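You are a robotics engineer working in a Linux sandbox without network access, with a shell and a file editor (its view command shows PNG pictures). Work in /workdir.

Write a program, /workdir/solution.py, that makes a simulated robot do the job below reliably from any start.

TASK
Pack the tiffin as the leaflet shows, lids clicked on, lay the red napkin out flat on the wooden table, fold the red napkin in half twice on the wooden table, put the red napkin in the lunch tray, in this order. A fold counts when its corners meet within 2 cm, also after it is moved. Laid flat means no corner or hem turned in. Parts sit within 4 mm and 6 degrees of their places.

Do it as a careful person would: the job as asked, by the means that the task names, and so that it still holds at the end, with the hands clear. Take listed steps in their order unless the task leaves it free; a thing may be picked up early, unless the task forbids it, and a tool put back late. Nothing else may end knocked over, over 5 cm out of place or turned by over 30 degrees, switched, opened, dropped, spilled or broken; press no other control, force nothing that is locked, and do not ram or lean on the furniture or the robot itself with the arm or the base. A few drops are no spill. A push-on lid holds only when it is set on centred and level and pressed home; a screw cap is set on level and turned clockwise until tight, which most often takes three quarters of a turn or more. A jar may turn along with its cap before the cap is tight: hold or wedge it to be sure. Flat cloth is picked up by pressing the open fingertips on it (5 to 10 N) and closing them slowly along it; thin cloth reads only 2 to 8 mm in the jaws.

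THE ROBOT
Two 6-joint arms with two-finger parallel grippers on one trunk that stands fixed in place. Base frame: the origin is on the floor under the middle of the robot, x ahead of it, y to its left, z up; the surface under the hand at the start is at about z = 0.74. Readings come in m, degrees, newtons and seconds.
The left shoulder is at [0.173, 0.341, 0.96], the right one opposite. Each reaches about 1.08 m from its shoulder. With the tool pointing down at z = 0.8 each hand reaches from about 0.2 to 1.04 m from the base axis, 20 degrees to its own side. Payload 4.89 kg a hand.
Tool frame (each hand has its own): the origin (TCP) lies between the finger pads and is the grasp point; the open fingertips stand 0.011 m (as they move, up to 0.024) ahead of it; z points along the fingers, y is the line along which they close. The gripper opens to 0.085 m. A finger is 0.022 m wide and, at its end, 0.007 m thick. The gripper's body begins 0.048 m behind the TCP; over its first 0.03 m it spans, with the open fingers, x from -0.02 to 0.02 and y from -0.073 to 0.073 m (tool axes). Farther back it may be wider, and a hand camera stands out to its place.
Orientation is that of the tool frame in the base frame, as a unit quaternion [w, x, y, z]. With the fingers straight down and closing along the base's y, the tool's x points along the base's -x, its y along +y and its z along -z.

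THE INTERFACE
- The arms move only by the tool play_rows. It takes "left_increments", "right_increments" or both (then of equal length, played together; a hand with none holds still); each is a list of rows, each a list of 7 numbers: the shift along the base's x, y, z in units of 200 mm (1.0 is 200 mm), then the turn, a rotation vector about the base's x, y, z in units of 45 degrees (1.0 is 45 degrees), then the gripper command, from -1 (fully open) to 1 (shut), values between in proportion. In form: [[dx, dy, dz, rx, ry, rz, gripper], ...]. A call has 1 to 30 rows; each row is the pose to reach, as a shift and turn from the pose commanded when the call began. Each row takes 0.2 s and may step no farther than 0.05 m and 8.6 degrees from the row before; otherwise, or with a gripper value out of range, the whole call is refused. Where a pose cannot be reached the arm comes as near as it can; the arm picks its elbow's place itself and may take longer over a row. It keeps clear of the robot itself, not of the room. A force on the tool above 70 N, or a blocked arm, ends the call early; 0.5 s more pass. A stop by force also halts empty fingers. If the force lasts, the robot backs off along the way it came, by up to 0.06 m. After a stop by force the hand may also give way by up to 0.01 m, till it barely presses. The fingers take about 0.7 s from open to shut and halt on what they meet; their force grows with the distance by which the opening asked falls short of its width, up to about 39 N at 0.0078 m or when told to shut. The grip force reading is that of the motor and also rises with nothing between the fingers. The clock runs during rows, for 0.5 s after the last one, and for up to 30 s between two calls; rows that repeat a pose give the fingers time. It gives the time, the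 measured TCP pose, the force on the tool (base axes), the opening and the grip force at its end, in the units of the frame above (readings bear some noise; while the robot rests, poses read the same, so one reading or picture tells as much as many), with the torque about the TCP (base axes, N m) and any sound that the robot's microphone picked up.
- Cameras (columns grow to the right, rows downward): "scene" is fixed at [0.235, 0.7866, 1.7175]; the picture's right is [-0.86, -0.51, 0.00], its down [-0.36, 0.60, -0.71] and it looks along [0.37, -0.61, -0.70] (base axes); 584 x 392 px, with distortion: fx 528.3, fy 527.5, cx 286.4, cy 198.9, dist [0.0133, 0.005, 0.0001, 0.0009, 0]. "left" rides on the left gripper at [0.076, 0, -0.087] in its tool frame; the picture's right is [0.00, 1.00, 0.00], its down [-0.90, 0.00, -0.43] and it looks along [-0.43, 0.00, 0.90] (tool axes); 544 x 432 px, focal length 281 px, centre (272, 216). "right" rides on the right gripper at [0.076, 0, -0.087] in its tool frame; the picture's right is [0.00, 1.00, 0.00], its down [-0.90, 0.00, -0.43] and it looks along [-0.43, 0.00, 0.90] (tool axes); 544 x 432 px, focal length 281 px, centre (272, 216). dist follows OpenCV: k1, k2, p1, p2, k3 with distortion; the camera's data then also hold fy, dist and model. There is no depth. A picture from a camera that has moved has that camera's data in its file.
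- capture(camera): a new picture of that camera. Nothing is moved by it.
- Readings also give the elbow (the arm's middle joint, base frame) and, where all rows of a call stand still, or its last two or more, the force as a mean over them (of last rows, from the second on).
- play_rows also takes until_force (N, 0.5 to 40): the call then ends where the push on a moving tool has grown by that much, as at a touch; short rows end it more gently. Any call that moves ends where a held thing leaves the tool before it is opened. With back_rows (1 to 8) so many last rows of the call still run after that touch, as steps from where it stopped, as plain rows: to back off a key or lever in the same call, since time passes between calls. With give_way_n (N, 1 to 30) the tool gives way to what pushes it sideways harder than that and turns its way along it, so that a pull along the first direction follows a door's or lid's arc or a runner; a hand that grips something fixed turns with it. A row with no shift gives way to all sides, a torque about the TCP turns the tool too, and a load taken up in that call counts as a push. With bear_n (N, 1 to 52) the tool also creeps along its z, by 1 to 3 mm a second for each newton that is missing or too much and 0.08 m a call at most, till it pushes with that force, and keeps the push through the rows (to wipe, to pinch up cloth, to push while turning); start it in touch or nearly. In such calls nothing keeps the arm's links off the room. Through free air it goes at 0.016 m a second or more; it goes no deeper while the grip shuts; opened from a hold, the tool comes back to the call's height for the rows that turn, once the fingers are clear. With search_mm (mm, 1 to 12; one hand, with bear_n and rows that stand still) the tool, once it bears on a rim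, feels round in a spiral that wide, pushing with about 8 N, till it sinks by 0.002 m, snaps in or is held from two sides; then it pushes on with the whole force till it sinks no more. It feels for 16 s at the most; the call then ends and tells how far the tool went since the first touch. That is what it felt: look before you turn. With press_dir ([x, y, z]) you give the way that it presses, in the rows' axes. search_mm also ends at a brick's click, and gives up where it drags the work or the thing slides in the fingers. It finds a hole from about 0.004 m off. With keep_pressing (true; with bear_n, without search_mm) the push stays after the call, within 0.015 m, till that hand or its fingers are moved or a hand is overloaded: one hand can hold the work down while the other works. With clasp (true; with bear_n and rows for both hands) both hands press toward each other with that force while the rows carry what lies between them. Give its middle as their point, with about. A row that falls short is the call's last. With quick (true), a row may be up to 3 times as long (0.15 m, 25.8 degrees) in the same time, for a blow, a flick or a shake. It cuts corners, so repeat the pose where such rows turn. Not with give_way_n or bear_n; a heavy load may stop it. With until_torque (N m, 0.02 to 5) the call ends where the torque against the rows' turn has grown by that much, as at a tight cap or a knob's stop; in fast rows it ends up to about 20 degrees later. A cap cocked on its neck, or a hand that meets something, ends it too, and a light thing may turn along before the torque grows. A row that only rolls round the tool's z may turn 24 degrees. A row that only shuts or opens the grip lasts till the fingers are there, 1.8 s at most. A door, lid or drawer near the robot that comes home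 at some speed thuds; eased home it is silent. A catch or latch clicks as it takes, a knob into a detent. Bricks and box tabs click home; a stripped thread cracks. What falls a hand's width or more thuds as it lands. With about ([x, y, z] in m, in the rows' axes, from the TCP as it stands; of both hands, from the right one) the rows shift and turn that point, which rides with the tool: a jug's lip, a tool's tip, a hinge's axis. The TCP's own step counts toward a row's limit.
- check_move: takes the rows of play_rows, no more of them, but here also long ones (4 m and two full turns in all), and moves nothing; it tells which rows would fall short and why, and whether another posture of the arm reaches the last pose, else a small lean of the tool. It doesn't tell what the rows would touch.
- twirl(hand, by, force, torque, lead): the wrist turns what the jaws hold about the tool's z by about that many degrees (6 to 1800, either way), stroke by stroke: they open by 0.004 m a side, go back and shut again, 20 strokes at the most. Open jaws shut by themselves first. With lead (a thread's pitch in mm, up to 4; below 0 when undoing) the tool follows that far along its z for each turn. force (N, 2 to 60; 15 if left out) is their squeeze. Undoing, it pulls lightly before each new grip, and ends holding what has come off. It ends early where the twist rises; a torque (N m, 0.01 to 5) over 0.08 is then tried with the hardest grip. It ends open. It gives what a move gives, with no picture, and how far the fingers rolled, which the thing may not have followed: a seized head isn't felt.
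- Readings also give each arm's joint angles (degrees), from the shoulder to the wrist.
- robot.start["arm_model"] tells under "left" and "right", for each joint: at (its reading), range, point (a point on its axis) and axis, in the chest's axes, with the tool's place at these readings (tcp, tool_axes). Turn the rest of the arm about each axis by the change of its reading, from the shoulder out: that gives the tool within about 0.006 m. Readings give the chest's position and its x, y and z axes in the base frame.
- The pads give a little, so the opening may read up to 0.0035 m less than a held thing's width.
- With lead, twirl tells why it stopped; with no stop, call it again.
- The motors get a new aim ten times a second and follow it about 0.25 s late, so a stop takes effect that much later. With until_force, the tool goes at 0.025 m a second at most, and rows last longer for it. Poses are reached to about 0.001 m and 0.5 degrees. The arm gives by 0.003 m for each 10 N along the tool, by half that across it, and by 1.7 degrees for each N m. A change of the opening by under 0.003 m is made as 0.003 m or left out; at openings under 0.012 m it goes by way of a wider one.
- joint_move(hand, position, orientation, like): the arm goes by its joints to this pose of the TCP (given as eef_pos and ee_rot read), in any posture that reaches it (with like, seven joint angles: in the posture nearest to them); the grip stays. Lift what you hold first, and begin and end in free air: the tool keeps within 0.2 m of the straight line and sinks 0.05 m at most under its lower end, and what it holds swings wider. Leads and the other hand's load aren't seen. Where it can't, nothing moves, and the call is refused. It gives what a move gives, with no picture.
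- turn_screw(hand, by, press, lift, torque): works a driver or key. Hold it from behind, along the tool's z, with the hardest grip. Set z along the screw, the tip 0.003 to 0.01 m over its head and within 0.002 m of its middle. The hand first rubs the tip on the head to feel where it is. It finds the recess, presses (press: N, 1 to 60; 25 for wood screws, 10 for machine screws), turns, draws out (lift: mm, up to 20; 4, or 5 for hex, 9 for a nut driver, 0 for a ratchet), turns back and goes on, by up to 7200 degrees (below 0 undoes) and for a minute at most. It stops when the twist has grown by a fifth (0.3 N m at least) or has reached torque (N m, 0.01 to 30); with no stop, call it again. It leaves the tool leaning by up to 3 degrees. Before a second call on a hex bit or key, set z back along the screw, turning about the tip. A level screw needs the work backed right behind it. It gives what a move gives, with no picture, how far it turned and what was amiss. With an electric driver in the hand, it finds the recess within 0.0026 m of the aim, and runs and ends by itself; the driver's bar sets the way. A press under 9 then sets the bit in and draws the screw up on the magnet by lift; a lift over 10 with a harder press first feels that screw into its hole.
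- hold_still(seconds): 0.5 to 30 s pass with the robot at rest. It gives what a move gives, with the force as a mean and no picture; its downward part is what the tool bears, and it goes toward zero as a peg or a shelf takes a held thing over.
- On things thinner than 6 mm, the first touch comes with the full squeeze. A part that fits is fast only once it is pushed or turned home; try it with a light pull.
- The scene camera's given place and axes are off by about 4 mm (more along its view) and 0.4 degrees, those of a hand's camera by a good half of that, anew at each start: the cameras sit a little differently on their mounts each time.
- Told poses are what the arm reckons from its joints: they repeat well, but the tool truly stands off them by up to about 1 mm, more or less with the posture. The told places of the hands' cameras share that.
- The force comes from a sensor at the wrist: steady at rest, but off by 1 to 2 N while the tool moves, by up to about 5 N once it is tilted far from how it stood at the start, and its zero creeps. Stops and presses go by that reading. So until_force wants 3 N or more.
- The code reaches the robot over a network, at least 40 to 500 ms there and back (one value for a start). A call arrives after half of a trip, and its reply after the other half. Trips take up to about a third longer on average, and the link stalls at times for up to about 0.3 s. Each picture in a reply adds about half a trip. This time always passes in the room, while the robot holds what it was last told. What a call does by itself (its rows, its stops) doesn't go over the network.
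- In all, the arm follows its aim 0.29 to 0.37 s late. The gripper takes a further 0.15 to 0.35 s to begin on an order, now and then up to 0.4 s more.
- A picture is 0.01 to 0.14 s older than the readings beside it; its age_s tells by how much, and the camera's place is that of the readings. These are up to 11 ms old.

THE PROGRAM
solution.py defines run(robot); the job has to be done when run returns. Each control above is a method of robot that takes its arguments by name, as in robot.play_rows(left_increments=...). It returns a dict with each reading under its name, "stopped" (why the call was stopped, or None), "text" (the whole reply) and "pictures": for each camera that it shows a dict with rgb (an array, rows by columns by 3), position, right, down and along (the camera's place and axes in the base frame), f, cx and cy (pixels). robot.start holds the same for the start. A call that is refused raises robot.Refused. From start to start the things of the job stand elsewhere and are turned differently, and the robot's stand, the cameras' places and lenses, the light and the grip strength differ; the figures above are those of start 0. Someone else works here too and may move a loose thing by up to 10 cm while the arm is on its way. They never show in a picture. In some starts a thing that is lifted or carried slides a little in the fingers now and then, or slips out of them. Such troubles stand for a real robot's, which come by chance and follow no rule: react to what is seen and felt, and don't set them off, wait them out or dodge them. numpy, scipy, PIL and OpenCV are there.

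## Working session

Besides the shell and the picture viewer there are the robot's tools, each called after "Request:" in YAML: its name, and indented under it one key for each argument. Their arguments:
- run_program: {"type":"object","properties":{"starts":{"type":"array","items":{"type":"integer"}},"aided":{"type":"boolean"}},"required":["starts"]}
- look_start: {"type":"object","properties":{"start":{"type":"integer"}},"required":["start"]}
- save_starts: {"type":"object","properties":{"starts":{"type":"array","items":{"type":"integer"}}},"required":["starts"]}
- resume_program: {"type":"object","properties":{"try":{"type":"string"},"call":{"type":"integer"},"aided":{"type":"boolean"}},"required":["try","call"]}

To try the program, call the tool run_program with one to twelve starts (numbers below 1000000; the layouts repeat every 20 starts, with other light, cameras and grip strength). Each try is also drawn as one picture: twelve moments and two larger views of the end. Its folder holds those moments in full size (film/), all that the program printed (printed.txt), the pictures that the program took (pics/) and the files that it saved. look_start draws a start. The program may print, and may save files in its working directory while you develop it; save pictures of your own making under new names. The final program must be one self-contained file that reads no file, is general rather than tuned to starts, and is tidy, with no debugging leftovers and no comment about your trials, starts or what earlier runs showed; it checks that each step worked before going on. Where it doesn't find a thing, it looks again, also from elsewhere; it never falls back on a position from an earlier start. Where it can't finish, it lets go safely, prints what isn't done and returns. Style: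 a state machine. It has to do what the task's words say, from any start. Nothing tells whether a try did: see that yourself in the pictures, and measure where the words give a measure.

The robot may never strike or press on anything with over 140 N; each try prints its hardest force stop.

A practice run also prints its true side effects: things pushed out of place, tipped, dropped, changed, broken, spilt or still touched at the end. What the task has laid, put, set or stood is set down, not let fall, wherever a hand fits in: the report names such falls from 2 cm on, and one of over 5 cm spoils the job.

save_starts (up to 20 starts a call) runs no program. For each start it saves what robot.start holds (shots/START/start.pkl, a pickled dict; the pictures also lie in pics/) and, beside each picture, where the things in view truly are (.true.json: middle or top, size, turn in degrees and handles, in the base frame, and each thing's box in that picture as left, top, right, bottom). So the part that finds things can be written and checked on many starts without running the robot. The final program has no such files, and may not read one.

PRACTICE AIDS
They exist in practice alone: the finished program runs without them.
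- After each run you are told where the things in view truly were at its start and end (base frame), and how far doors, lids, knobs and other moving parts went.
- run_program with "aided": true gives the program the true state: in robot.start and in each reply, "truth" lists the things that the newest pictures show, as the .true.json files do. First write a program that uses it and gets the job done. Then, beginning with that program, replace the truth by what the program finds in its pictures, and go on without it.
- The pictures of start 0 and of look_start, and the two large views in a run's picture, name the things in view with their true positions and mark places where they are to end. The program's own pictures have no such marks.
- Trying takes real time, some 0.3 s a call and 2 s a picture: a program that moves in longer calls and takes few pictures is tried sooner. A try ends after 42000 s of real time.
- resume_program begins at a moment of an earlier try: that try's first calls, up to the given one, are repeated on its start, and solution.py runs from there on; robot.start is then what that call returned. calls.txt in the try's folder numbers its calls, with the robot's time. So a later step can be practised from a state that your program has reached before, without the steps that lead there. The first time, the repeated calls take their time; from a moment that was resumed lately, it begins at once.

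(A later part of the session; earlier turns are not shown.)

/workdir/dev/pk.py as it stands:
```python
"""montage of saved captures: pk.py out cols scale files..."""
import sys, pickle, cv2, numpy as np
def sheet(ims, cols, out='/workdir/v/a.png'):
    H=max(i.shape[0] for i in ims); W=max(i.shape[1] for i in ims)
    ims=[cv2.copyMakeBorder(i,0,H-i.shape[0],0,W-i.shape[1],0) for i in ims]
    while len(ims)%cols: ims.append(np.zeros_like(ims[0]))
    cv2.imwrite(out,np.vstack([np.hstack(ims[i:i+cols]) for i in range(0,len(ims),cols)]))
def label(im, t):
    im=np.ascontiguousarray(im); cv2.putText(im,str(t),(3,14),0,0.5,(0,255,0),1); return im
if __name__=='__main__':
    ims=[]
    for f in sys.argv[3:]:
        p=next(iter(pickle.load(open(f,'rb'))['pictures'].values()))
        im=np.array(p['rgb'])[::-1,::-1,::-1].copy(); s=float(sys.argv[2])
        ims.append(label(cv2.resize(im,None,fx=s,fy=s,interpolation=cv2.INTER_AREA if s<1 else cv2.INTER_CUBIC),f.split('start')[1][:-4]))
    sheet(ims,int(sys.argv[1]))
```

Request:
run_program:
  starts: [230,231,232,233,234,235,236,237,238,239,240,241]

```text
start 230: the program ran to its end; ended at 653 s after 371 calls; force stops 0; side effects: none; picture: runs/087_start230/film.png
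truly, at the start (base frame, m): bottom tiffin tin middle [0.607, 0.177, 0.768], turned 86.0 degrees; mini mayo tub middle [0.529, 0.447, 0.76], turned 50.0 degrees; cooling ring middle [0.679, 0.405, 0.758], turned -89.0 degrees; cutlet tin middle [0.813, 0.274, 0.773], turned -89.0 degrees; white tub lid middle [0.575, 0.286, 0.755], turned -89.0 degrees; tiffin lid middle [0.812, 0.404, 0.765], turned -89.0 degrees; red napkin middle [0.734, 0.007, 0.754], its own corners [[0.901, 0.091, 0.741], [0.894, -0.089, 0.744], [0.569, -0.078, 0.741], [0.573, 0.087, 0.742]], 40% lying open; lunch tray top [0.691, -0.323, 0.744], turned -90.0 degrees; lunch tray middle [0.691, -0.323, 0.749], turned -90.0 degrees; tiffin board middle [0.705, 0.337, 0.744], turned -89.0 degrees
truly, at the end (base frame, m): bottom tiffin tin middle [0.679, 0.273, 0.771], turned 87.0 degrees; cutlet tin middle [0.678, 0.274, 0.812], turned -89.0 degrees; tiffin lid middle [0.678, 0.274, 0.847], turned -89.0 degrees; red napkin middle [0.691, -0.322, 0.746], its own corners [[0.609, -0.41, 0.748], [0.605, -0.41, 0.745], [0.604, -0.403, 0.746], [0.608, -0.406, 0.748]], 25% lying open; wooden table top [0.892, 0.005, 0.74], turned -90.0 degrees; lunch tray top [0.691, -0.323, 0.744], turned -90.0 degrees; lunch tray middle [0.691, -0.323, 0.749], turned -90.0 degrees; tiffin board middle [0.705, 0.337, 0.744], turned -89.0 degrees

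start 231: the program ran to its end; ended at 387 s after 221 calls; force stops 0; side effects: none; picture: runs/087_start231/film.png
truly, at the start (base frame, m): bottom tiffin tin middle [0.577, 0.217, 0.771], turned -87.0 degrees; mini mayo tub middle [0.472, 0.372, 0.762], turned -89.0 degrees; cooling ring middle [0.575, 0.349, 0.758], turned -87.0 degrees; cutlet tin middle [0.715, 0.224, 0.773], turned -87.0 degrees; white tub lid middle [0.438, 0.252, 0.754], turned 176.0 degrees; tiffin lid middle [0.708, 0.354, 0.765], turned -87.0 degrees; red napkin middle [0.634, -0.043, 0.754], its own corners [[0.801, 0.041, 0.741], [0.794, -0.138, 0.744], [0.469, -0.128, 0.741], [0.473, 0.037, 0.742]], 40% lying open; wooden table top [0.793, -0.045, 0.74], turned -90.0 degrees; lunch tray top [0.591, -0.373, 0.744], turned -90.0 degrees; lunch tray middle [0.591, -0.373, 0.749], turned -90.0 degrees; tiffin board middle [0.604, 0.282, 0.744], turned -87.0 degrees
truly, at the end (base frame, m): bottom tiffin tin middle [0.577, 0.217, 0.771], turned -87.0 degrees; mini mayo tub middle [0.578, 0.216, 0.766], turned -89.0 degrees; cooling ring middle [0.575, 0.349, 0.758], turned -87.0 degrees; cutlet tin middle [0.715, 0.224, 0.773], turned -87.0 degrees; white tub lid middle [0.438, 0.252, 0.754], turned 176.0 degrees; tiffin lid middle [0.708, 0.354, 0.765], turned -87.0 degrees; red napkin middle [0.634, -0.043, 0.754], its own corners [[0.801, 0.041, 0.741], [0.794, -0.138, 0.744], [0.469, -0.128, 0.741], [0.473, 0.037, 0.742]], 40% lying open; wooden table top [0.793, -0.045, 0.74], turned -90.0 degrees; lunch tray top [0.591, -0.373, 0.744], turned -90.0 degrees; tiffin board middle [0.604, 0.282, 0.744], turned -87.0 degrees; lunch tray middle [0.591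, -0.373, 0.749], turned -90.0 degrees; tiffin leaflet middle [0.981, 0.075, 0.873], turned -90.0 degrees
While putting a part in the tiffin: the mayo tub slipped out of the fingers
While putting a part in the tiffin: the tub lid is not between the fingers
While putting a part in the tiffin: the tub lid is not between the fingers
While putting a part in the tiffin: the tub lid is not between the fingers
While putting a part in the tiffin: the tub lid is not between the fingers
While putting a part in the tiffin: the tub lid is not between the fingers
While putting a part in the tiffin: the tub lid is not between the fingers
While putting a part in the tiffin: the tub lid is not between the fingers
While putting a part in the tiffin: the tub lid is not between the fingers
While putting a part in the tiffin: the tub lid is not between the fingers
While putting a part in the tiffin: the tub lid is not between the fingers
While putting a part in the tiffin: the tub lid is not between the fingers
While putting a part in the tiffin: the tub lid is not between the fingers
Not done: pack the tiffin, lay the napkin out flat, fold it once, fold it twice, put it in the tray

start 232: the program ran to its end; ended at 612 s after 361 calls; force stops 0; side effects: none; picture: runs/087_start232/film.png
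truly, at the start (base frame, m): bottom tiffin tin middle [0.626, 0.319, 0.771], turned -90.0 degrees; mini mayo tub middle [0.482, 0.408, 0.76], turned -43.0 degrees; cooling ring middle [0.631, 0.451, 0.758], turned -90.0 degrees; cutlet tin middle [0.764, 0.319, 0.773], turned -90.0 degrees; white tub lid middle [0.526, 0.333, 0.755], turned -90.0 degrees; tiffin lid middle [0.764, 0.449, 0.765], turned -90.0 degrees; red napkin middle [0.684, 0.057, 0.754], its own corners [[0.851, 0.141, 0.741], [0.844, -0.039, 0.744], [0.519, -0.028, 0.741], [0.523, 0.137, 0.742]], 40% lying open; wooden table top [0.842, 0.055, 0.74], turned -90.0 degrees; lunch tray top [0.641, -0.273, 0.744], turned -90.0 degrees; tiffin board middle [0.656, 0.383, 0.744], turned -90.0 degrees; lunch tray middle [0.641, -0.273, 0.749], turned -90.0 degrees
truly, at the end (base frame, m): bottom tiffin tin middle [0.628, 0.32, 0.771], turned -90.0 degrees; cutlet tin middle [0.627, 0.32, 0.812], turned -89.0 degrees; tiffin lid middle [0.627, 0.32, 0.847], turned -90.0 degrees; red napkin middle [0.64, -0.28, 0.746], its own corners [[0.561, -0.367, 0.748], [0.552, -0.367, 0.745], [0.554, -0.364, 0.746], [0.557, -0.363, 0.749]], 25% lying open; wooden table top [0.842, 0.055, 0.74], turned -90.0 degrees; lunch tray top [0.641, -0.273, 0.744], turned -90.0 degrees; lunch tray middle [0.641, -0.273, 0.749], turned -90.0 degrees; tiffin board middle [0.656, 0.383, 0.744], turned -90.0 degrees

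start 233: the program ran to its end; ended at 588 s after 354 calls; force stops 0; side effects: none; picture: runs/087_start233/film.png
truly, at the start (base frame, m): bottom tiffin tin middle [0.576, 0.219, 0.771], turned -90.0 degrees; mini mayo tub middle [0.432, 0.317, 0.76], turned -93.0 degrees; cooling ring middle [0.581, 0.351, 0.758], turned -90.0 degrees; cutlet tin middle [0.714, 0.219, 0.773], turned -90.0 degrees; white tub lid middle [0.464, 0.175, 0.755], turned -19.0 degrees; tiffin lid middle [0.714, 0.349, 0.765], turned -90.0 degrees; red napkin middle [0.634, -0.043, 0.754], its own corners [[0.801, 0.041, 0.741], [0.794, -0.139, 0.744], [0.469, -0.128, 0.741], [0.473, 0.037, 0.742]], 40% lying open; wooden table top [0.792, -0.045, 0.74], turned -90.0 degrees; lunch tray top [0.577, -0.374, 0.744], turned -90.0 degrees; tiffin board middle [0.606, 0.283, 0.744], turned -90.0 degrees; lunch tray middle [0.577, -0.374, 0.749], turned -90.0 degrees
truly, at the end (base frame, m): bottom tiffin tin middle [0.577, 0.219, 0.771], turned -90.0 degrees; cutlet tin middle [0.577, 0.218, 0.812], turned -90.0 degrees; tiffin lid middle [0.577, 0.218, 0.847], turned -90.0 degrees; red napkin middle [0.578, -0.374, 0.746], its own corners [[0.496, -0.461, 0.748], [0.492, -0.462, 0.745], [0.495, -0.458, 0.746], [0.493, -0.458, 0.748]], 26% lying open; wooden table top [0.792, -0.045, 0.74], turned -90.0 degrees; lunch tray top [0.577, -0.374, 0.744], turned -90.0 degrees; lunch tray middle [0.577, -0.374, 0.749], turned -90.0 degrees; tiffin board middle [0.606, 0.283, 0.744], turned -90.0 degrees

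start 234: the program ran to its end; ended at 556 s after 341 calls; force stops 0; side effects: none; picture: runs/087_start234/film.png
truly, at the start (base frame, m): bottom tiffin tin middle [0.676, 0.269, 0.771], turned -90.0 degrees; mini mayo tub middle [0.549, 0.452, 0.762], turned -115.0 degrees; cooling ring middle [0.681, 0.401, 0.758], turned -90.0 degrees; cutlet tin middle [0.814, 0.269, 0.773], turned -90.0 degrees; white tub lid middle [0.582, 0.325, 0.755], turned 83.0 degrees; tiffin lid middle [0.814, 0.399, 0.765], turned -90.0 degrees; red napkin middle [0.734, 0.007, 0.754], its own corners [[0.901, 0.091, 0.741], [0.894, -0.089, 0.744], [0.569, -0.078, 0.741], [0.573, 0.087, 0.742]], 40% lying open; wooden table top [0.892, 0.005, 0.74], turned -90.0 degrees; lunch tray top [0.691, -0.323, 0.744], turned -90.0 degrees; lunch tray middle [0.691, -0.323, 0.749], turned -90.0 degrees; tiffin board middle [0.706, 0.333, 0.744], turned -90.0 degrees
truly, at the end (base frame, m): bottom tiffin tin middle [0.677, 0.269, 0.771], turned -90.0 degrees; cutlet tin middle [0.676, 0.269, 0.812], turned -90.0 degrees; tiffin lid middle [0.676, 0.269, 0.847], turned -90.0 degrees; red napkin middle [0.693, -0.324, 0.746], its own corners [[0.612, -0.411, 0.748], [0.608, -0.41, 0.745], [0.608, -0.409, 0.746], [0.608, -0.409, 0.747]], 26% lying open; wooden table top [0.892, 0.005, 0.74], turned -90.0 degrees; lunch tray top [0.691, -0.323, 0.744], turned -90.0 degrees; lunch tray middle [0.691, -0.323, 0.749], turned -90.0 degrees; tiffin board middle [0.706, 0.333, 0.744], turned -90.0 degrees

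start 235: the program ran to its end; ended at 692 s after 360 calls; force stops 0; side effects: none; picture: runs/087_start235/film.png
truly, at the start (base frame, m): bottom tiffin tin middle [0.576, 0.169, 0.771], turned -90.0 degrees; mini mayo tub middle [0.438, 0.098, 0.759], turned -68.0 degrees; cooling ring middle [0.581, 0.301, 0.758], turned -90.0 degrees; cutlet tin middle [0.714, 0.169, 0.773], turned -90.0 degrees; white tub lid middle [0.478, 0.334, 0.755], turned 176.0 degrees; tiffin lid middle [0.714, 0.299, 0.765], turned -90.0 degrees; red napkin middle [0.634, -0.093, 0.754], its own corners [[0.801, -0.009, 0.741], [0.794, -0.189, 0.744], [0.469, -0.178, 0.741], [0.473, -0.013, 0.742]], 40% lying open; wooden table top [0.792, -0.095, 0.74], turned -90.0 degrees; lunch tray top [0.591, -0.423, 0.744], turned -90.0 degrees; tiffin board middle [0.606, 0.233, 0.744], turned -90.0 degrees; lunch tray middle [0.591, -0.423, 0.749], turned -90.0 degrees
truly, at the end (base frame, m): red napkin middle [0.591, -0.424, 0.746], its own corners [[0.507, -0.512, 0.748], [0.507, -0.509, 0.745], [0.504, -0.506, 0.745], [0.505, -0.505, 0.748]], 26% lying open; wooden table top [0.792, -0.095, 0.74], turned -90.0 degrees; lunch tray top [0.591, -0.423, 0.744], turned -90.0 degrees; lunch tray middle [0.591, -0.423, 0.749], turned -90.0 degrees; tiffin board middle [0.606, 0.233, 0.744], turned -90.0 degrees

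start 236: the program ran to its end; ended at 639 s after 344 calls; force stops 0; side effects: none; picture: runs/087_start236/film.png
truly, at the start (base frame, m): bottom tiffin tin middle [0.599, 0.126, 0.771], turned -49.0 degrees; mini mayo tub middle [0.543, 0.335, 0.762], turned -146.0 degrees; cooling ring middle [0.681, 0.301, 0.758], turned -90.0 degrees; cutlet tin middle [0.814, 0.169, 0.773], turned -90.0 degrees; white tub lid middle [0.556, 0.25, 0.755], turned 65.0 degrees; tiffin lid middle [0.814, 0.299, 0.765], turned -90.0 degrees; red napkin middle [0.734, -0.093, 0.754], its own corners [[0.901, -0.009, 0.741], [0.894, -0.189, 0.744], [0.569, -0.178, 0.741], [0.573, -0.013, 0.742]], 40% lying open; wooden table top [0.892, -0.095, 0.74], turned -90.0 degrees; lunch tray top [0.691, -0.423, 0.744], turned -90.0 degrees; lunch tray middle [0.691, -0.423, 0.749], turned -90.0 degrees; tiffin board middle [0.706, 0.233, 0.744], turned -90.0 degrees
truly, at the end (base frame, m): bottom tiffin tin middle [0.635, 0.175, 0.771], turned -50.0 degrees; cutlet tin middle [0.635, 0.177, 0.812], turned -89.0 degrees; tiffin lid middle [0.635, 0.177, 0.847], turned -90.0 degrees; red napkin middle [0.691, -0.421, 0.747], its own corners [[0.608, -0.512, 0.747], [0.606, -0.507, 0.745], [0.606, -0.507, 0.746], [0.603, -0.502, 0.747]], 26% lying open; wooden table top [0.892, -0.095, 0.74], turned -90.0 degrees; lunch tray top [0.691, -0.423, 0.744], turned -90.0 degrees; lunch tray middle [0.691, -0.423, 0.749], turned -90.0 degrees; tiffin board middle [0.706, 0.233, 0.744], turned -90.0 degrees

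start 237: the program ran to its end; ended at 599 s after 346 calls; force stops 0; side effects: none; picture: runs/087_start237/film.png
truly, at the start (base frame, m): bottom tiffin tin middle [0.676, 0.269, 0.771], turned -90.0 degrees; mini mayo tub middle [0.56, 0.361, 0.762], turned -123.0 degrees; cooling ring middle [0.681, 0.401, 0.758], turned -90.0 degrees; cutlet tin middle [0.814, 0.269, 0.773], turned -90.0 degrees; white tub lid middle [0.566, 0.259, 0.755], turned -45.0 degrees; tiffin lid middle [0.814, 0.399, 0.765], turned -90.0 degrees; red napkin middle [0.734, 0.007, 0.754], its own corners [[0.901, 0.091, 0.741], [0.894, -0.089, 0.744], [0.569, -0.078, 0.741], [0.573, 0.087, 0.742]], 40% lying open; wooden table top [0.892, 0.005, 0.74], turned -90.0 degrees; lunch tray top [0.691, -0.323, 0.744], turned -90.0 degrees; tiffin board middle [0.706, 0.333, 0.744], turned -90.0 degrees; lunch tray middle [0.691, -0.323, 0.749], turned -90.0 degrees
truly, at the end (base frame, m): bottom tiffin tin middle [0.676, 0.269, 0.771], turned -90.0 degrees; cutlet tin middle [0.677, 0.269, 0.812], turned -90.0 degrees; tiffin lid middle [0.677, 0.269, 0.847], turned -90.0 degrees; red napkin middle [0.69, -0.324, 0.746], its own corners [[0.609, -0.411, 0.748], [0.603, -0.41, 0.745], [0.602, -0.406, 0.746], [0.607, -0.409, 0.748]], 25% lying open; wooden table top [0.892, 0.005, 0.74], turned -90.0 degrees; lunch tray top [0.691, -0.323, 0.744], turned -90.0 degrees; lunch tray middle [0.691, -0.323, 0.749], turned -90.0 degrees; tiffin board middle [0.706, 0.333, 0.744], turned -90.0 degrees

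start 238: the program ran to its end; ended at 726 s after 353 calls; force stops 0; side effects: none; picture: runs/087_start238/film.png
truly, at the start (base frame, m): bottom tiffin tin middle [0.625, 0.214, 0.771], turned -91.0 degrees; mini mayo tub middle [0.501, 0.302, 0.762], turned 57.0 degrees; cooling ring middle [0.632, 0.346, 0.758], turned -91.0 degrees; cutlet tin middle [0.763, 0.212, 0.773], turned -91.0 degrees; white tub lid middle [0.488, 0.162, 0.752], turned -99.0 degrees; tiffin lid middle [0.765, 0.342, 0.765], turned -91.0 degrees; red napkin middle [0.684, -0.043, 0.754], its own corners [[0.851, 0.041, 0.741], [0.844, -0.139, 0.744], [0.519, -0.128, 0.741], [0.523, 0.037, 0.742]], 40% lying open; wooden table top [0.842, -0.045, 0.74], turned -90.0 degrees; lunch tray top [0.641, -0.373, 0.744], turned -90.0 degrees; lunch tray middle [0.641, -0.373, 0.749], turned -90.0 degrees; tiffin board middle [0.656, 0.277, 0.744], turned -91.0 degrees
truly, at the end (base frame, m): bottom tiffin tin middle [0.626, 0.214, 0.771], turned -91.0 degrees; cutlet tin middle [0.625, 0.213, 0.812], turned -93.0 degrees; tiffin lid middle [0.625, 0.213, 0.847], turned -91.0 degrees; red napkin middle [0.637, -0.376, 0.746], its own corners [[0.559, -0.464, 0.748], [0.55, -0.463, 0.745], [0.551, -0.46, 0.746], [0.555, -0.462, 0.748]], 27% lying open; wooden table top [0.842, -0.045, 0.74], turned -90.0 degrees; lunch tray top [0.641, -0.373, 0.744], turned -90.0 degrees; lunch tray middle [0.641, -0.373, 0.749], turned -90.0 degrees; tiffin board middle [0.656, 0.277, 0.744], turned -91.0 degrees

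start 239: the program ran to its end; ended at 1425 s after 415 calls; force stops 0; side effects: none; picture: runs/087_start239/film.png
truly, at the start (base frame, m): bottom tiffin tin middle [0.576, 0.169, 0.771], turned -90.0 degrees; mini mayo tub middle [0.449, 0.321, 0.762], turned 167.0 degrees; cooling ring middle [0.581, 0.301, 0.758], turned -90.0 degrees; cutlet tin middle [0.714, 0.169, 0.773], turned -90.0 degrees; white tub lid middle [0.444, 0.11, 0.752], turned -18.0 degrees; tiffin lid middle [0.714, 0.299, 0.765], turned -90.0 degrees; red napkin middle [0.634, -0.093, 0.754], its own corners [[0.801, -0.009, 0.741], [0.794, -0.189, 0.744], [0.469, -0.178, 0.741], [0.473, -0.013, 0.742]], 40% lying open; wooden table top [0.792, -0.095, 0.74], turned -90.0 degrees; lunch tray top [0.591, -0.423, 0.744], turned -90.0 degrees; lunch tray middle [0.591, -0.423, 0.749], turned -90.0 degrees; tiffin board middle [0.606, 0.233, 0.744], turned -90.0 degrees
truly, at the end (base frame, m): bottom tiffin tin middle [0.55, 0.17, 0.771], turned -83.0 degrees; cooling ring middle [0.551, 0.17, 0.762], turned -83.0 degrees; cutlet tin middle [0.651, 0.212, 0.8], turned -161.0 degrees; white tub lid middle [0.551, 0.17, 0.779], turned -11.0 degrees; tiffin lid middle [0.714, 0.299, 0.765], turned -90.0 degrees; red napkin middle [0.634, -0.093, 0.754], its own corners [[0.801, -0.009, 0.741], [0.794, -0.189, 0.744], [0.469, -0.178, 0.741], [0.473, -0.013, 0.742]], 40% lying open; wooden table top [0.792, -0.095, 0.74], turned -90.0 degrees; lunch tray top [0.591, -0.423, 0.744], turned -90.0 degrees; tiffin board middle [0.606, 0.233, 0.744], turned -90.0 degrees; lunch tray middle [0.591, -0.423, 0.749], turned -90.0 degrees; tiffin leaflet middle [0.981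, 0.025, 0.873], turned -90.0 degrees
While putting a part in the tiffin: the cutlet tin slipped out of the fingers
While looking at a part: the cutlet tin is not to be seen
While looking at a part: the cutlet tin is not to be seen
While looking at a part: the cutlet tin is not to be seen
While looking at a part: the cutlet tin is not to be seen
While looking at a part: the cutlet tin is not to be seen
While looking at a part: the cutlet tin is not to be seen
While looking at a part: the cutlet tin is not to be seen
While looking at a part: the cutlet tin is not to be seen
While looking at a part: the cutlet tin is not to be seen
While looking at a part: the cutlet tin is not to be seen
While looking at a part: the cutlet tin is not to be seen
Not done: pack the tiffin, lay the napkin out flat, fold it once, fold it twice, put it in the tray

start 240: the program ran to its end; ended at 586 s after 336 calls; force stops 0; side effects: none; picture: runs/087_start240/film.png
truly, at the start (base frame, m): bottom tiffin tin middle [0.676, 0.269, 0.771], turned -90.0 degrees; mini mayo tub middle [0.575, 0.343, 0.762], turned 104.0 degrees; cooling ring middle [0.681, 0.401, 0.758], turned -90.0 degrees; cutlet tin middle [0.814, 0.269, 0.773], turned -90.0 degrees; white tub lid middle [0.556, 0.26, 0.755], turned -48.0 degrees; tiffin lid middle [0.814, 0.399, 0.765], turned -90.0 degrees; red napkin middle [0.734, 0.007, 0.754], its own corners [[0.901, 0.091, 0.741], [0.894, -0.089, 0.744], [0.569, -0.078, 0.741], [0.573, 0.087, 0.742]], 40% lying open; wooden table top [0.892, 0.005, 0.74], turned -90.0 degrees; lunch tray top [0.665, -0.324, 0.744], turned -89.0 degrees; tiffin board middle [0.706, 0.333, 0.744], turned -90.0 degrees; lunch tray middle [0.665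, -0.324, 0.749], turned -89.0 degrees
truly, at the end (base frame, m): bottom tiffin tin middle [0.676, 0.269, 0.771], turned -90.0 degrees; cutlet tin middle [0.675, 0.27, 0.812], turned -89.0 degrees; tiffin lid middle [0.675, 0.269, 0.847], turned -90.0 degrees; red napkin middle [0.662, -0.328, 0.746], its own corners [[0.578, -0.416, 0.747], [0.575, -0.409, 0.745], [0.574, -0.41, 0.746], [0.574, -0.408, 0.747]], 26% lying open; wooden table top [0.892, 0.005, 0.74], turned -90.0 degrees; lunch tray top [0.665, -0.324, 0.744], turned -89.0 degrees; lunch tray middle [0.665, -0.324, 0.749], turned -89.0 degrees; tiffin board middle [0.706, 0.333, 0.744], turned -90.0 degrees

start 241: the program ran to its end; ended at 693 s after 368 calls; force stops 0; side effects: none; picture: runs/087_start241/film.png
truly, at the start (base frame, m): bottom tiffin tin middle [0.576, 0.119, 0.771], turned -90.0 degrees; mini mayo tub middle [0.446, 0.218, 0.762], turned -34.0 degrees; cooling ring middle [0.581, 0.251, 0.758], turned -90.0 degrees; cutlet tin middle [0.714, 0.119, 0.773], turned -90.0 degrees; white tub lid middle [0.471, 0.113, 0.755], turned 20.0 degrees; tiffin lid middle [0.714, 0.249, 0.765], turned -90.0 degrees; red napkin middle [0.634, -0.143, 0.754], its own corners [[0.801, -0.059, 0.741], [0.794, -0.238, 0.744], [0.469, -0.228, 0.741], [0.473, -0.063, 0.742]], 40% lying open; wooden table top [0.793, -0.145, 0.74], turned -90.0 degrees; lunch tray top [0.591, -0.473, 0.744], turned -90.0 degrees; lunch tray middle [0.591, -0.473, 0.749], turned -90.0 degrees; tiffin board middle [0.606, 0.183, 0.744], turned -90.0 degrees
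truly, at the end (base frame, m): bottom tiffin tin middle [0.577, 0.119, 0.771], turned -90.0 degrees; cutlet tin middle [0.577, 0.119, 0.812], turned -90.0 degrees; tiffin lid middle [0.577, 0.119, 0.847], turned -90.0 degrees; red napkin middle [0.592, -0.476, 0.746], its own corners [[0.515, -0.568, 0.747], [0.506, -0.562, 0.745], [0.505, -0.56, 0.746], [0.509, -0.562, 0.747]], 26% lying open; wooden table top [0.793, -0.145, 0.74], turned -90.0 degrees; lunch tray top [0.591, -0.473, 0.744], turned -90.0 degrees; lunch tray middle [0.591, -0.473, 0.749], turned -90.0 degrees; tiffin board middle [0.606, 0.183, 0.744], turned -90.0 degrees
```

```bash
cd /workdir && cat dev/pics.py; ls runs/087_start231 runs/087_start231/pics | head -120; sed -n 40,110p runs/087_start231/calls.txt | cut -c1-200
```

```text
"""pics.py rundir cols scale n..."""
import sys, glob, cv2
from pk import sheet, label
d='/workdir/runs/'+sys.argv[1]; s=float(sys.argv[3]); ims=[]
for n in sys.argv[4:]:
    f=glob.glob(f'{d}/pics/{int(n):03d}_*.png')[0]
    ims.append(label(cv2.resize(cv2.imread(f),None,fx=s,fy=s,interpolation=cv2.INTER_AREA),n))
sheet(ims,int(sys.argv[2]))
runs/087_start231:
calls.txt
film
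film.png
pics
printed.txt
solution.py

runs/087_start231/pics:
000_left.json
000_left.png
000_right.json
000_right.png
000_scene.json
000_scene.png
003_left.json
003_left.png
006_left.json
006_left.png
008_left.json
008_left.png
011_left.json
011_left.png
013_left.json
013_left.png
016_left.json
016_left.png
018_left.json
018_left.png
021_left.json
021_left.png
023_left.json
023_left.png
027_left.json
027_left.png
036_left.json
036_left.png
039_left.json
039_left.png
041_left.json
041_left.png
044_left.json
044_left.png
048_left.json
048_left.png
053_left.json
053_left.png
057_left.json
057_left.png
063_left.json
063_left.png
066_left.json
066_left.png
067_left.json
067_left.png
069_left.json
069_left.png
072_left.json
072_left.png
077_left.json
077_left.png
081_left.json
081_left.png
084_left.json
084_left.png
086_left.json
086_left.png
089_left.json
089_left.png
094_left.json
094_left.png
098_left.json
098_left.png
101_left.json
101_left.png
103_left.json
103_left.png
106_left.json
106_left.png
110_left.json
110_left.png
115_left.json
115_left.png
117_left.json
117_left.png
120_left.json
120_left.png
122_left.json
122_left.png
127_left.json
127_left.png
131_left.json
131_left.png
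134_left.json
134_left.png
136_left.json
136_left.png
138_left.json
138_left.png
143_left.json
143_left.png
147_left.json
147_left.png
150_left.json
150_left.png
152_left.json
152_left.png
154_left.json
154_left.png
159_left.json
159_left.png
163_left.json
163_left.png
165_left.json
165_left.png
168_left.json
168_left.png
170_left.json
170_left.png
174_left.json
40 75.5 s play_rows
41 78.4 s play_rows
42 78.6 s capture
43 79.9 s play_rows
44 84.9 s play_rows
45 85.1 s capture
46 87.7 s play_rows
47 89.6 s play_rows
48 90.8 s play_rows
49 92.3 s play_rows
50 92.5 s capture
51 95.8 s play_rows
52 96.0 s capture
53 96.6 s capture
54 99.8 s play_rows
55 100.0 s capture
56 103.6 s play_rows
57 103.8 s capture
58 107.1 s play_rows
59 108.2 s play_rows
60 111.1 s play_rows
61 111.3 s capture
62 113.4 s play_rows
63 114.5 s play_rows
64 116.6 s play_rows
65 116.8 s capture
66 120.5 s play_rows
67 120.7 s capture
68 124.7 s play_rows
69 124.9 s capture
70 128.2 s play_rows
71 128.4 s capture
72 131.1 s play_rows
73 132.2 s play_rows
74 135.1 s play_rows
75 135.3 s capture
76 137.6 s play_rows
77 138.7 s play_rows
78 141.5 s play_rows
79 141.7 s capture
80 145.3 s play_rows
81 145.6 s capture
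82 149.6 s play_rows
83 149.8 s capture
84 153.1 s play_rows
85 153.3 s capture
86 155.4 s play_rows
87 156.5 s play_rows
88 159.4 s play_rows
89 159.6 s capture
90 161.7 s play_rows
91 162.8 s play_rows
92 164.5 s play_rows
93 164.7 s capture
94 168.2 s play_rows
95 168.4 s capture
96 172.4 s play_rows
97 172.6 s capture
98 176.2 s play_rows
99 176.4 s capture
100 180.4 s play_rows
101 181.6 s play_rows
102 184.5 s play_rows
103 184.7 s capture
104 186.7 s play_rows
105 187.8 s play_rows
106 190.0 s play_rows
107 190.2 s capture
108 193.9 s play_rows
109 194.1 s capture
110 198.2 s play_rows
```

View /workdir/runs/087_start231/film.png

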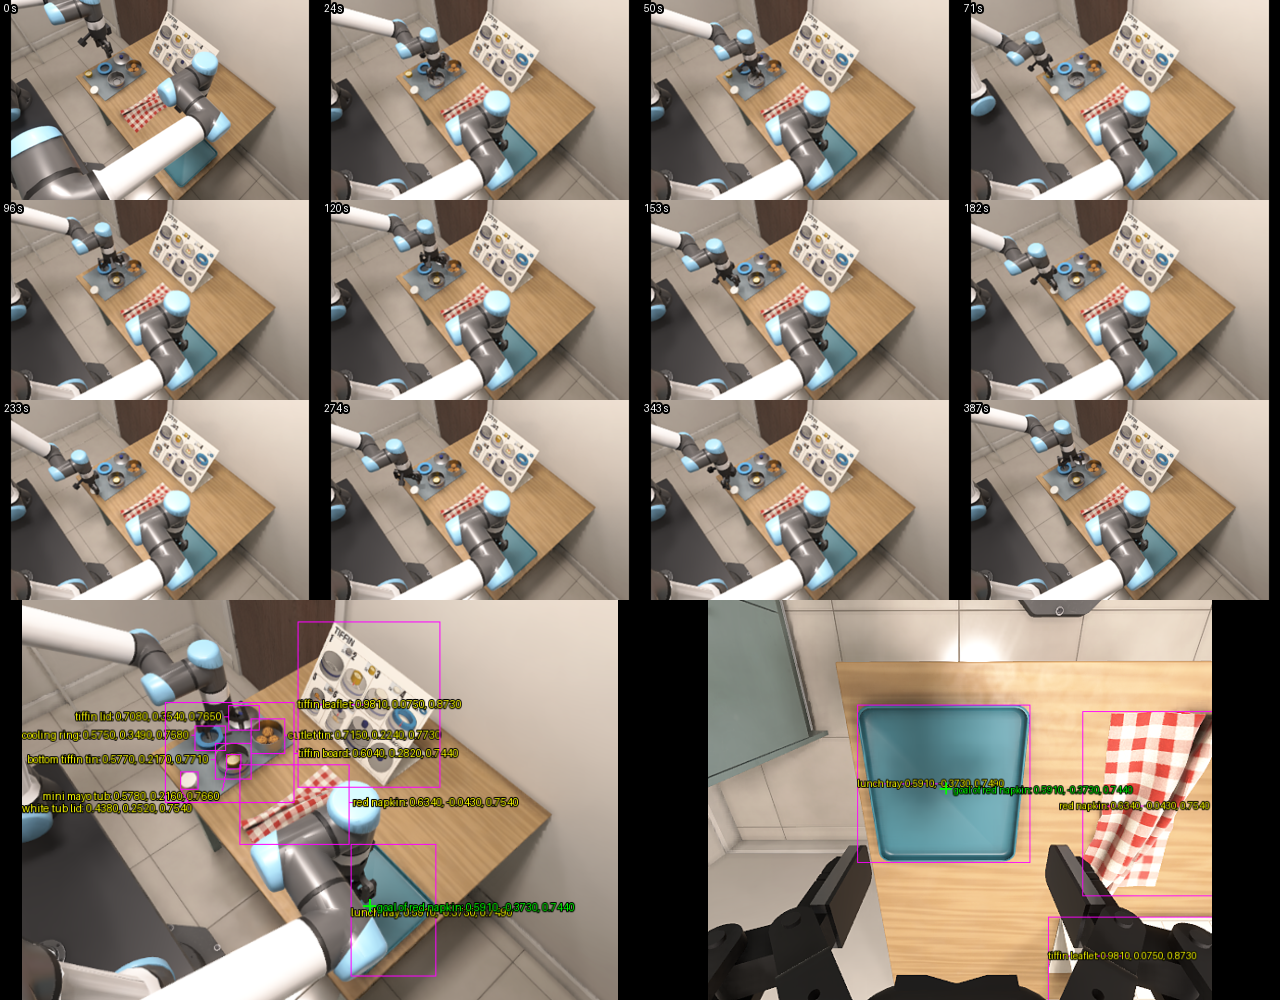

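View /workdir/runs/087_start239/film.png

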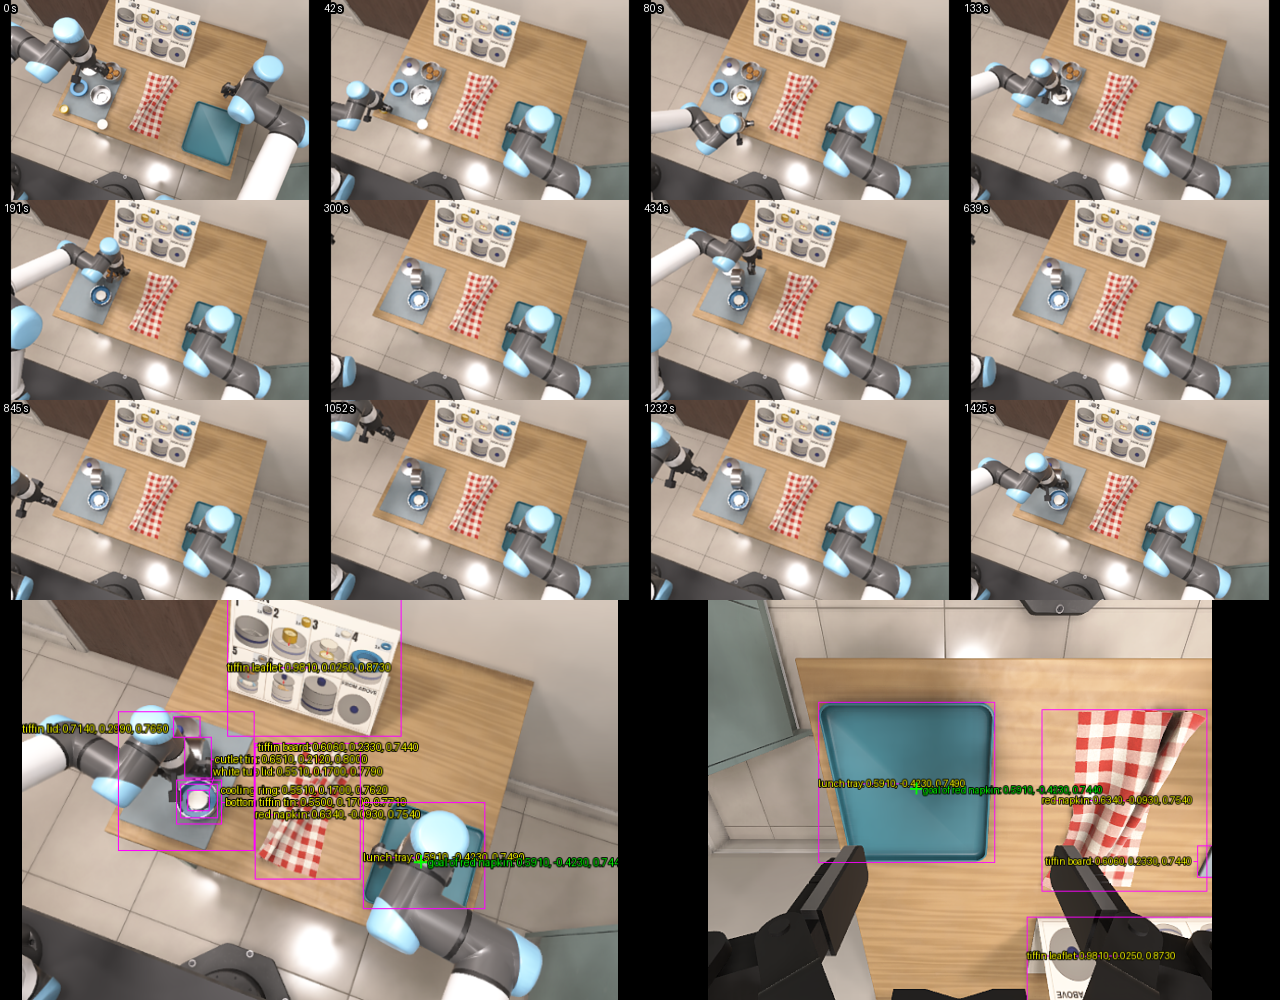

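```bash
cd /workdir/dev && python3 pics.py 087_start231 3 0.8 069 072 077 086 089 094 103 106 110; cat ../runs/087_start231/pics/077_left.json; cat off.py | head -60; cat hook.py
```

```text
{"position": [0.3598, 0.2515, 0.8591], "right": [0.0004, 1.0, 0.0045], "down": [0.9029, -0.0023, 0.4299], "along": [0.4299, 0.0039, -0.9028], "f": 281.0, "cx": 272.0, "cy": 216.0, "age_s": 0.029}"""offline access to the program's perception"""
import glob, pickle, re, sys
exec(''.join(l for f in sorted(glob.glob('/workdir/src/*.py')) for l in open(f) if '#DBG' not in l))
np.set_printoptions(precision=1, suppress=True, linewidth=200)
def load(run, n):
    r = pickle.load(open(f'{run}/cap_{int(n):03d}.pkl', 'rb')); h = next(iter(r['pictures'])); s = r['state']
    c = Camera(); c.mount, c.wood_sum = r['mount'], r['wood_sum'].copy()
    v = c.view(r['pictures'][h], np.array(s[h + '_eef_pos']), Rotation.from_quat(np.roll(s[h + '_ee_rot'], -1)), s[h + '_finger_gap'])
    t = r.get('truth') or []; t = t.get('things', t) if isinstance(t, dict) else t
    v.truth = {x['name']: x for x in t}; v.hand = h
    return v
def runs(n): return sorted(glob.glob(f'/workdir/runs/{n}_*'), key=lambda d: int(d.split('start')[1]))


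# ---- development hooks
import pickle, builtins
np.set_printoptions(precision=1, suppress=True, linewidth=200)
_log = open('log.txt', 'w'); _n = [0]; _truth = {}
def print(*a):
    builtins.print(*a, file=_log, flush=True)
    if str(a[0])[:1] != ' ': builtins.print(*a)
def _tr(r):
    t = r.get('truth') or []
    if isinstance(t, dict): t = t.get('things', t)
    _truth.update({x['name']: x for x in t})
def keep(rig, hand, reply):
    _n[0] += 1; _tr(reply); c = rig.cameras[hand]
    pickle.dump(dict(reply, mount=c.mount, wood_sum=c.wood_sum, state={k: v for k, v in rig.readings.items() if k not in ('pictures', 'arm_model')}), open(f'cap_{_n[0]:03d}.pkl', 'wb'))
    print(f'  pic {_n[0]} {hand}')
def played(rig, goals, options):
    l = rig.readings; _tr(l)
    for h in goals:
        print(f"      t={l['time_s']} {h[0]} p={l[h+'_eef_pos']} e={(rig.pos(h)-goals[h].pos)*1000} F={l[h+'_contact_force']} g={l[h+'_finger_gap']}/{l[h+'_finger_force']}", {k: v for k, v in options.items() if k != 'press_dir'} or '', l.get('heard', ''), (l['stopped'] or '')[10:85], 'REACH' if 'out of reach' in l['text'] else '')
_N = {'bottom tin': ('bottom tiffin tin', .023), 'mayo tub': ('mini mayo tub', .014), 'tub lid': ('white tub lid', .0052), 'cooling ring': ('cooling ring', .0085), 'cutlet tin': ('cutlet tin', .025), 'tiffin lid': ('tiffin lid', -.009)}
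def report(rig, tag, part, disc, share):
    n, h = _N[part.name]; t = _truth.get(n)
    print(f'  {tag} {part.name} {disc.centre*1000} tilt {disc.tilt:.1f} share {share:.2f}', f"ERR {(disc.centre-h*disc.axis-t['centre'])*1000} truetilt {t['tilt']}" if t else '')
K = {}
def _corners(n):
    t = _truth.get('red napkin')
    if not t or 'own_corners' not in t: return ''
    c = np.array(t['own_corners']); o = ((c - at(n.spot(0), TABLE)) * 1000).round().astype(int)
    d = np.linalg.norm(c[:, None] - c[None], axis=-1) * 1000
    return ' '.join(f'{x},{y},{z}' for x, y, z in o) + f" top {round(t['top_z']*1000-740)} open {t['lies_open']}" + (f' SPREAD {d.max():.0f}' if d.max() < 100 else f' PAIRS {d[0,3]:.0f} {d[1,2]:.0f}' if d[0, 3] < 80 else f' DIAG {d[0,2]-d[1,3]:.0f}')
def seen(n):
    s = n.sheet; o = ((s.corners - n.spot(0)) * 1000).round().astype(int)
    print(' SEEN', ' '.join(f'{x},{y}' for x, y, z in o), f'share {s.share:.3f} skew {s.skew*1000:.0f} sides', (s.sides * 1000).round(), 'dents', (s.dents * 1000).round(), '| TRUE', _corners(n), 'pic', _n[0], 'call', _calls[0])
    im = np.nan_to_num(s.colours).clip(0, 255).astype(np.uint8)[:, :, ::-1].copy()
    px = lambda p: np.round((np.array(p) - s.grid[0, 0])[:, 1::-1] / PLAN_STEP).astype(np.int32)
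    cv2.polylines(im, [px(s.outline)], True, (0, 160, 0)); cv2.polylines(im, [px(s.corners)], True, (255, 0, 0))
    for p in px(_truth.get('red napkin', {}).get('own_corners', np.zeros((0, 3)))): cv2.circle(im, tuple(map(int, p)), 2, (0, 0, 0), -1)
    cv2.imwrite(f'sheet_{_n[0]:03d}.png', im[::-1, ::-1])
def peek(n, tag, hands):
    if not K.get('peek'): return
    for h in hands: n.rig.look(h)
    if not hands: _tr(n.rig.robot.capture(camera='scene'))
    print(' PEEK', tag, _corners(n), 'gaps', n.rig.gap(LEFT), n.rig.gap(RIGHT), 'pic', _n[0], 'call', _calls[0])
_calls = [0]
def counted(robot):
    for name in ('play_rows', 'capture', 'check_move'):
        def wrap(f):
            def g(**k): _calls[0] += 1; return f(**k)
            return g
        setattr(robot, name, wrap(getattr(robot, name)))
def which(robot): return {0.2096: 9, 0.5448: 5, 0.2069: 206, 0.2097: 200, 0.2143: 201, 0.2506: 42, 0.1626: 209, -0.1028: 1, 0.09: 203, 0.1205: 51, 0.362: 210, 0.0341: 47, 0.3495: 211, 0.3895: 48, 0.3841: 202, 0.4197: 17, 0.2274: 208, 0.4218: 205, 0.4542: 18, 0.133: 207, 0.2441: 43, 0.1469: 204, 0.0981: 4, 0.0651: 46, 0.2115: 3, 0.3585: 64, 0.0306: 69, 0.2701: 39, 0.3058: 23, -0.1702: 33, -0.0284: 8, 0.5448: 5, 0.4197: 17, 0.1765: 35, 0.0581: 26, 0.1958: 27, 0.1079: 21, 0.2096: 9, 0.0339: 2, 0.135: 70, 0.4273: 90, 0.093: 11, 0.5177: 25, 0.2513: 13, 0.0393: 6, -0.0524: 14, 0.367: 19, 0.1769: 130, 0.0385: 65, 0.1119: 29, 0.2447: 30, -0.1339: 49, 0.3687: 24, -0.0639: 36, 0.3896: 41, 0.1422: 7, 0.235: 0, 0.1196: 150, 0.3465: 31, 0.3197: 44, 0.3795: 22, 0.1325: 20, 0.466: 110, 0.1327: 10, 0.4542: 18, 0.1878: 15, 0.1576: 32, 0.3656: 45, 0.2177: 37, 0.3796: 12, 0.2148: 16, 0.1229: 50, 0.0981: 4, 0.1634: 38, 0.2137: 61, -0.1028: 1, 0.1874: 28, 0.4662: 34}.get(round(float(robot.start['pictures']['scene']['position'][0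]), 4))
def begin(job, robot):
    counted(robot); _tr(robot.start); setup(which(robot) if 'scene' in robot.start.get('pictures', {}) else None)
    job.tiffin.sides.rotate(-K.get('sides', 0)); print(' K', K.get('note', ''))
    if K.get('seed'):
        job.tiffin.places[TUB] = Disc(np.array([0.55, 0.3, BOARD + 0.028]), UP); job.failures[TUB] = 1
    if not K.get('napkin_only'): return State.SURVEY
    job.survey(); job.calibrate()
    while not job.tiffin.stand_tin(): pass
    job.tiffin.packed = [LID]
    return State.FIND_TRAY
def stop_here(job, state, visits):
    print(' STATE', state.name, len(job.tiffin.packed), job.rig.readings['time_s'], 'call', _calls[0])
    if state is State.FIND_TRAY: print(' MOUNT', job.rig.cameras[LEFT].mount.round(5).tolist())
    if len(job.tiffin.packed) >= K.get('until', 99): print('REACHED'); return True
    if visits > K.get('limit', {}).get(state.name, 99): print('STOPPED', state.name); return True
def peek2(t, tag, part):
    if not K.get('peek2'): return
    t.rig.look(LEFT); x = _truth.get(_N[part.name][0])
    print(' PEEK', tag, x and (x['centre'], x['tilt']), 'gap', t.rig.gap(LEFT), 'pic', _n[0], 'call', _calls[0], t.rig.readings['left_joint angles'])
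```

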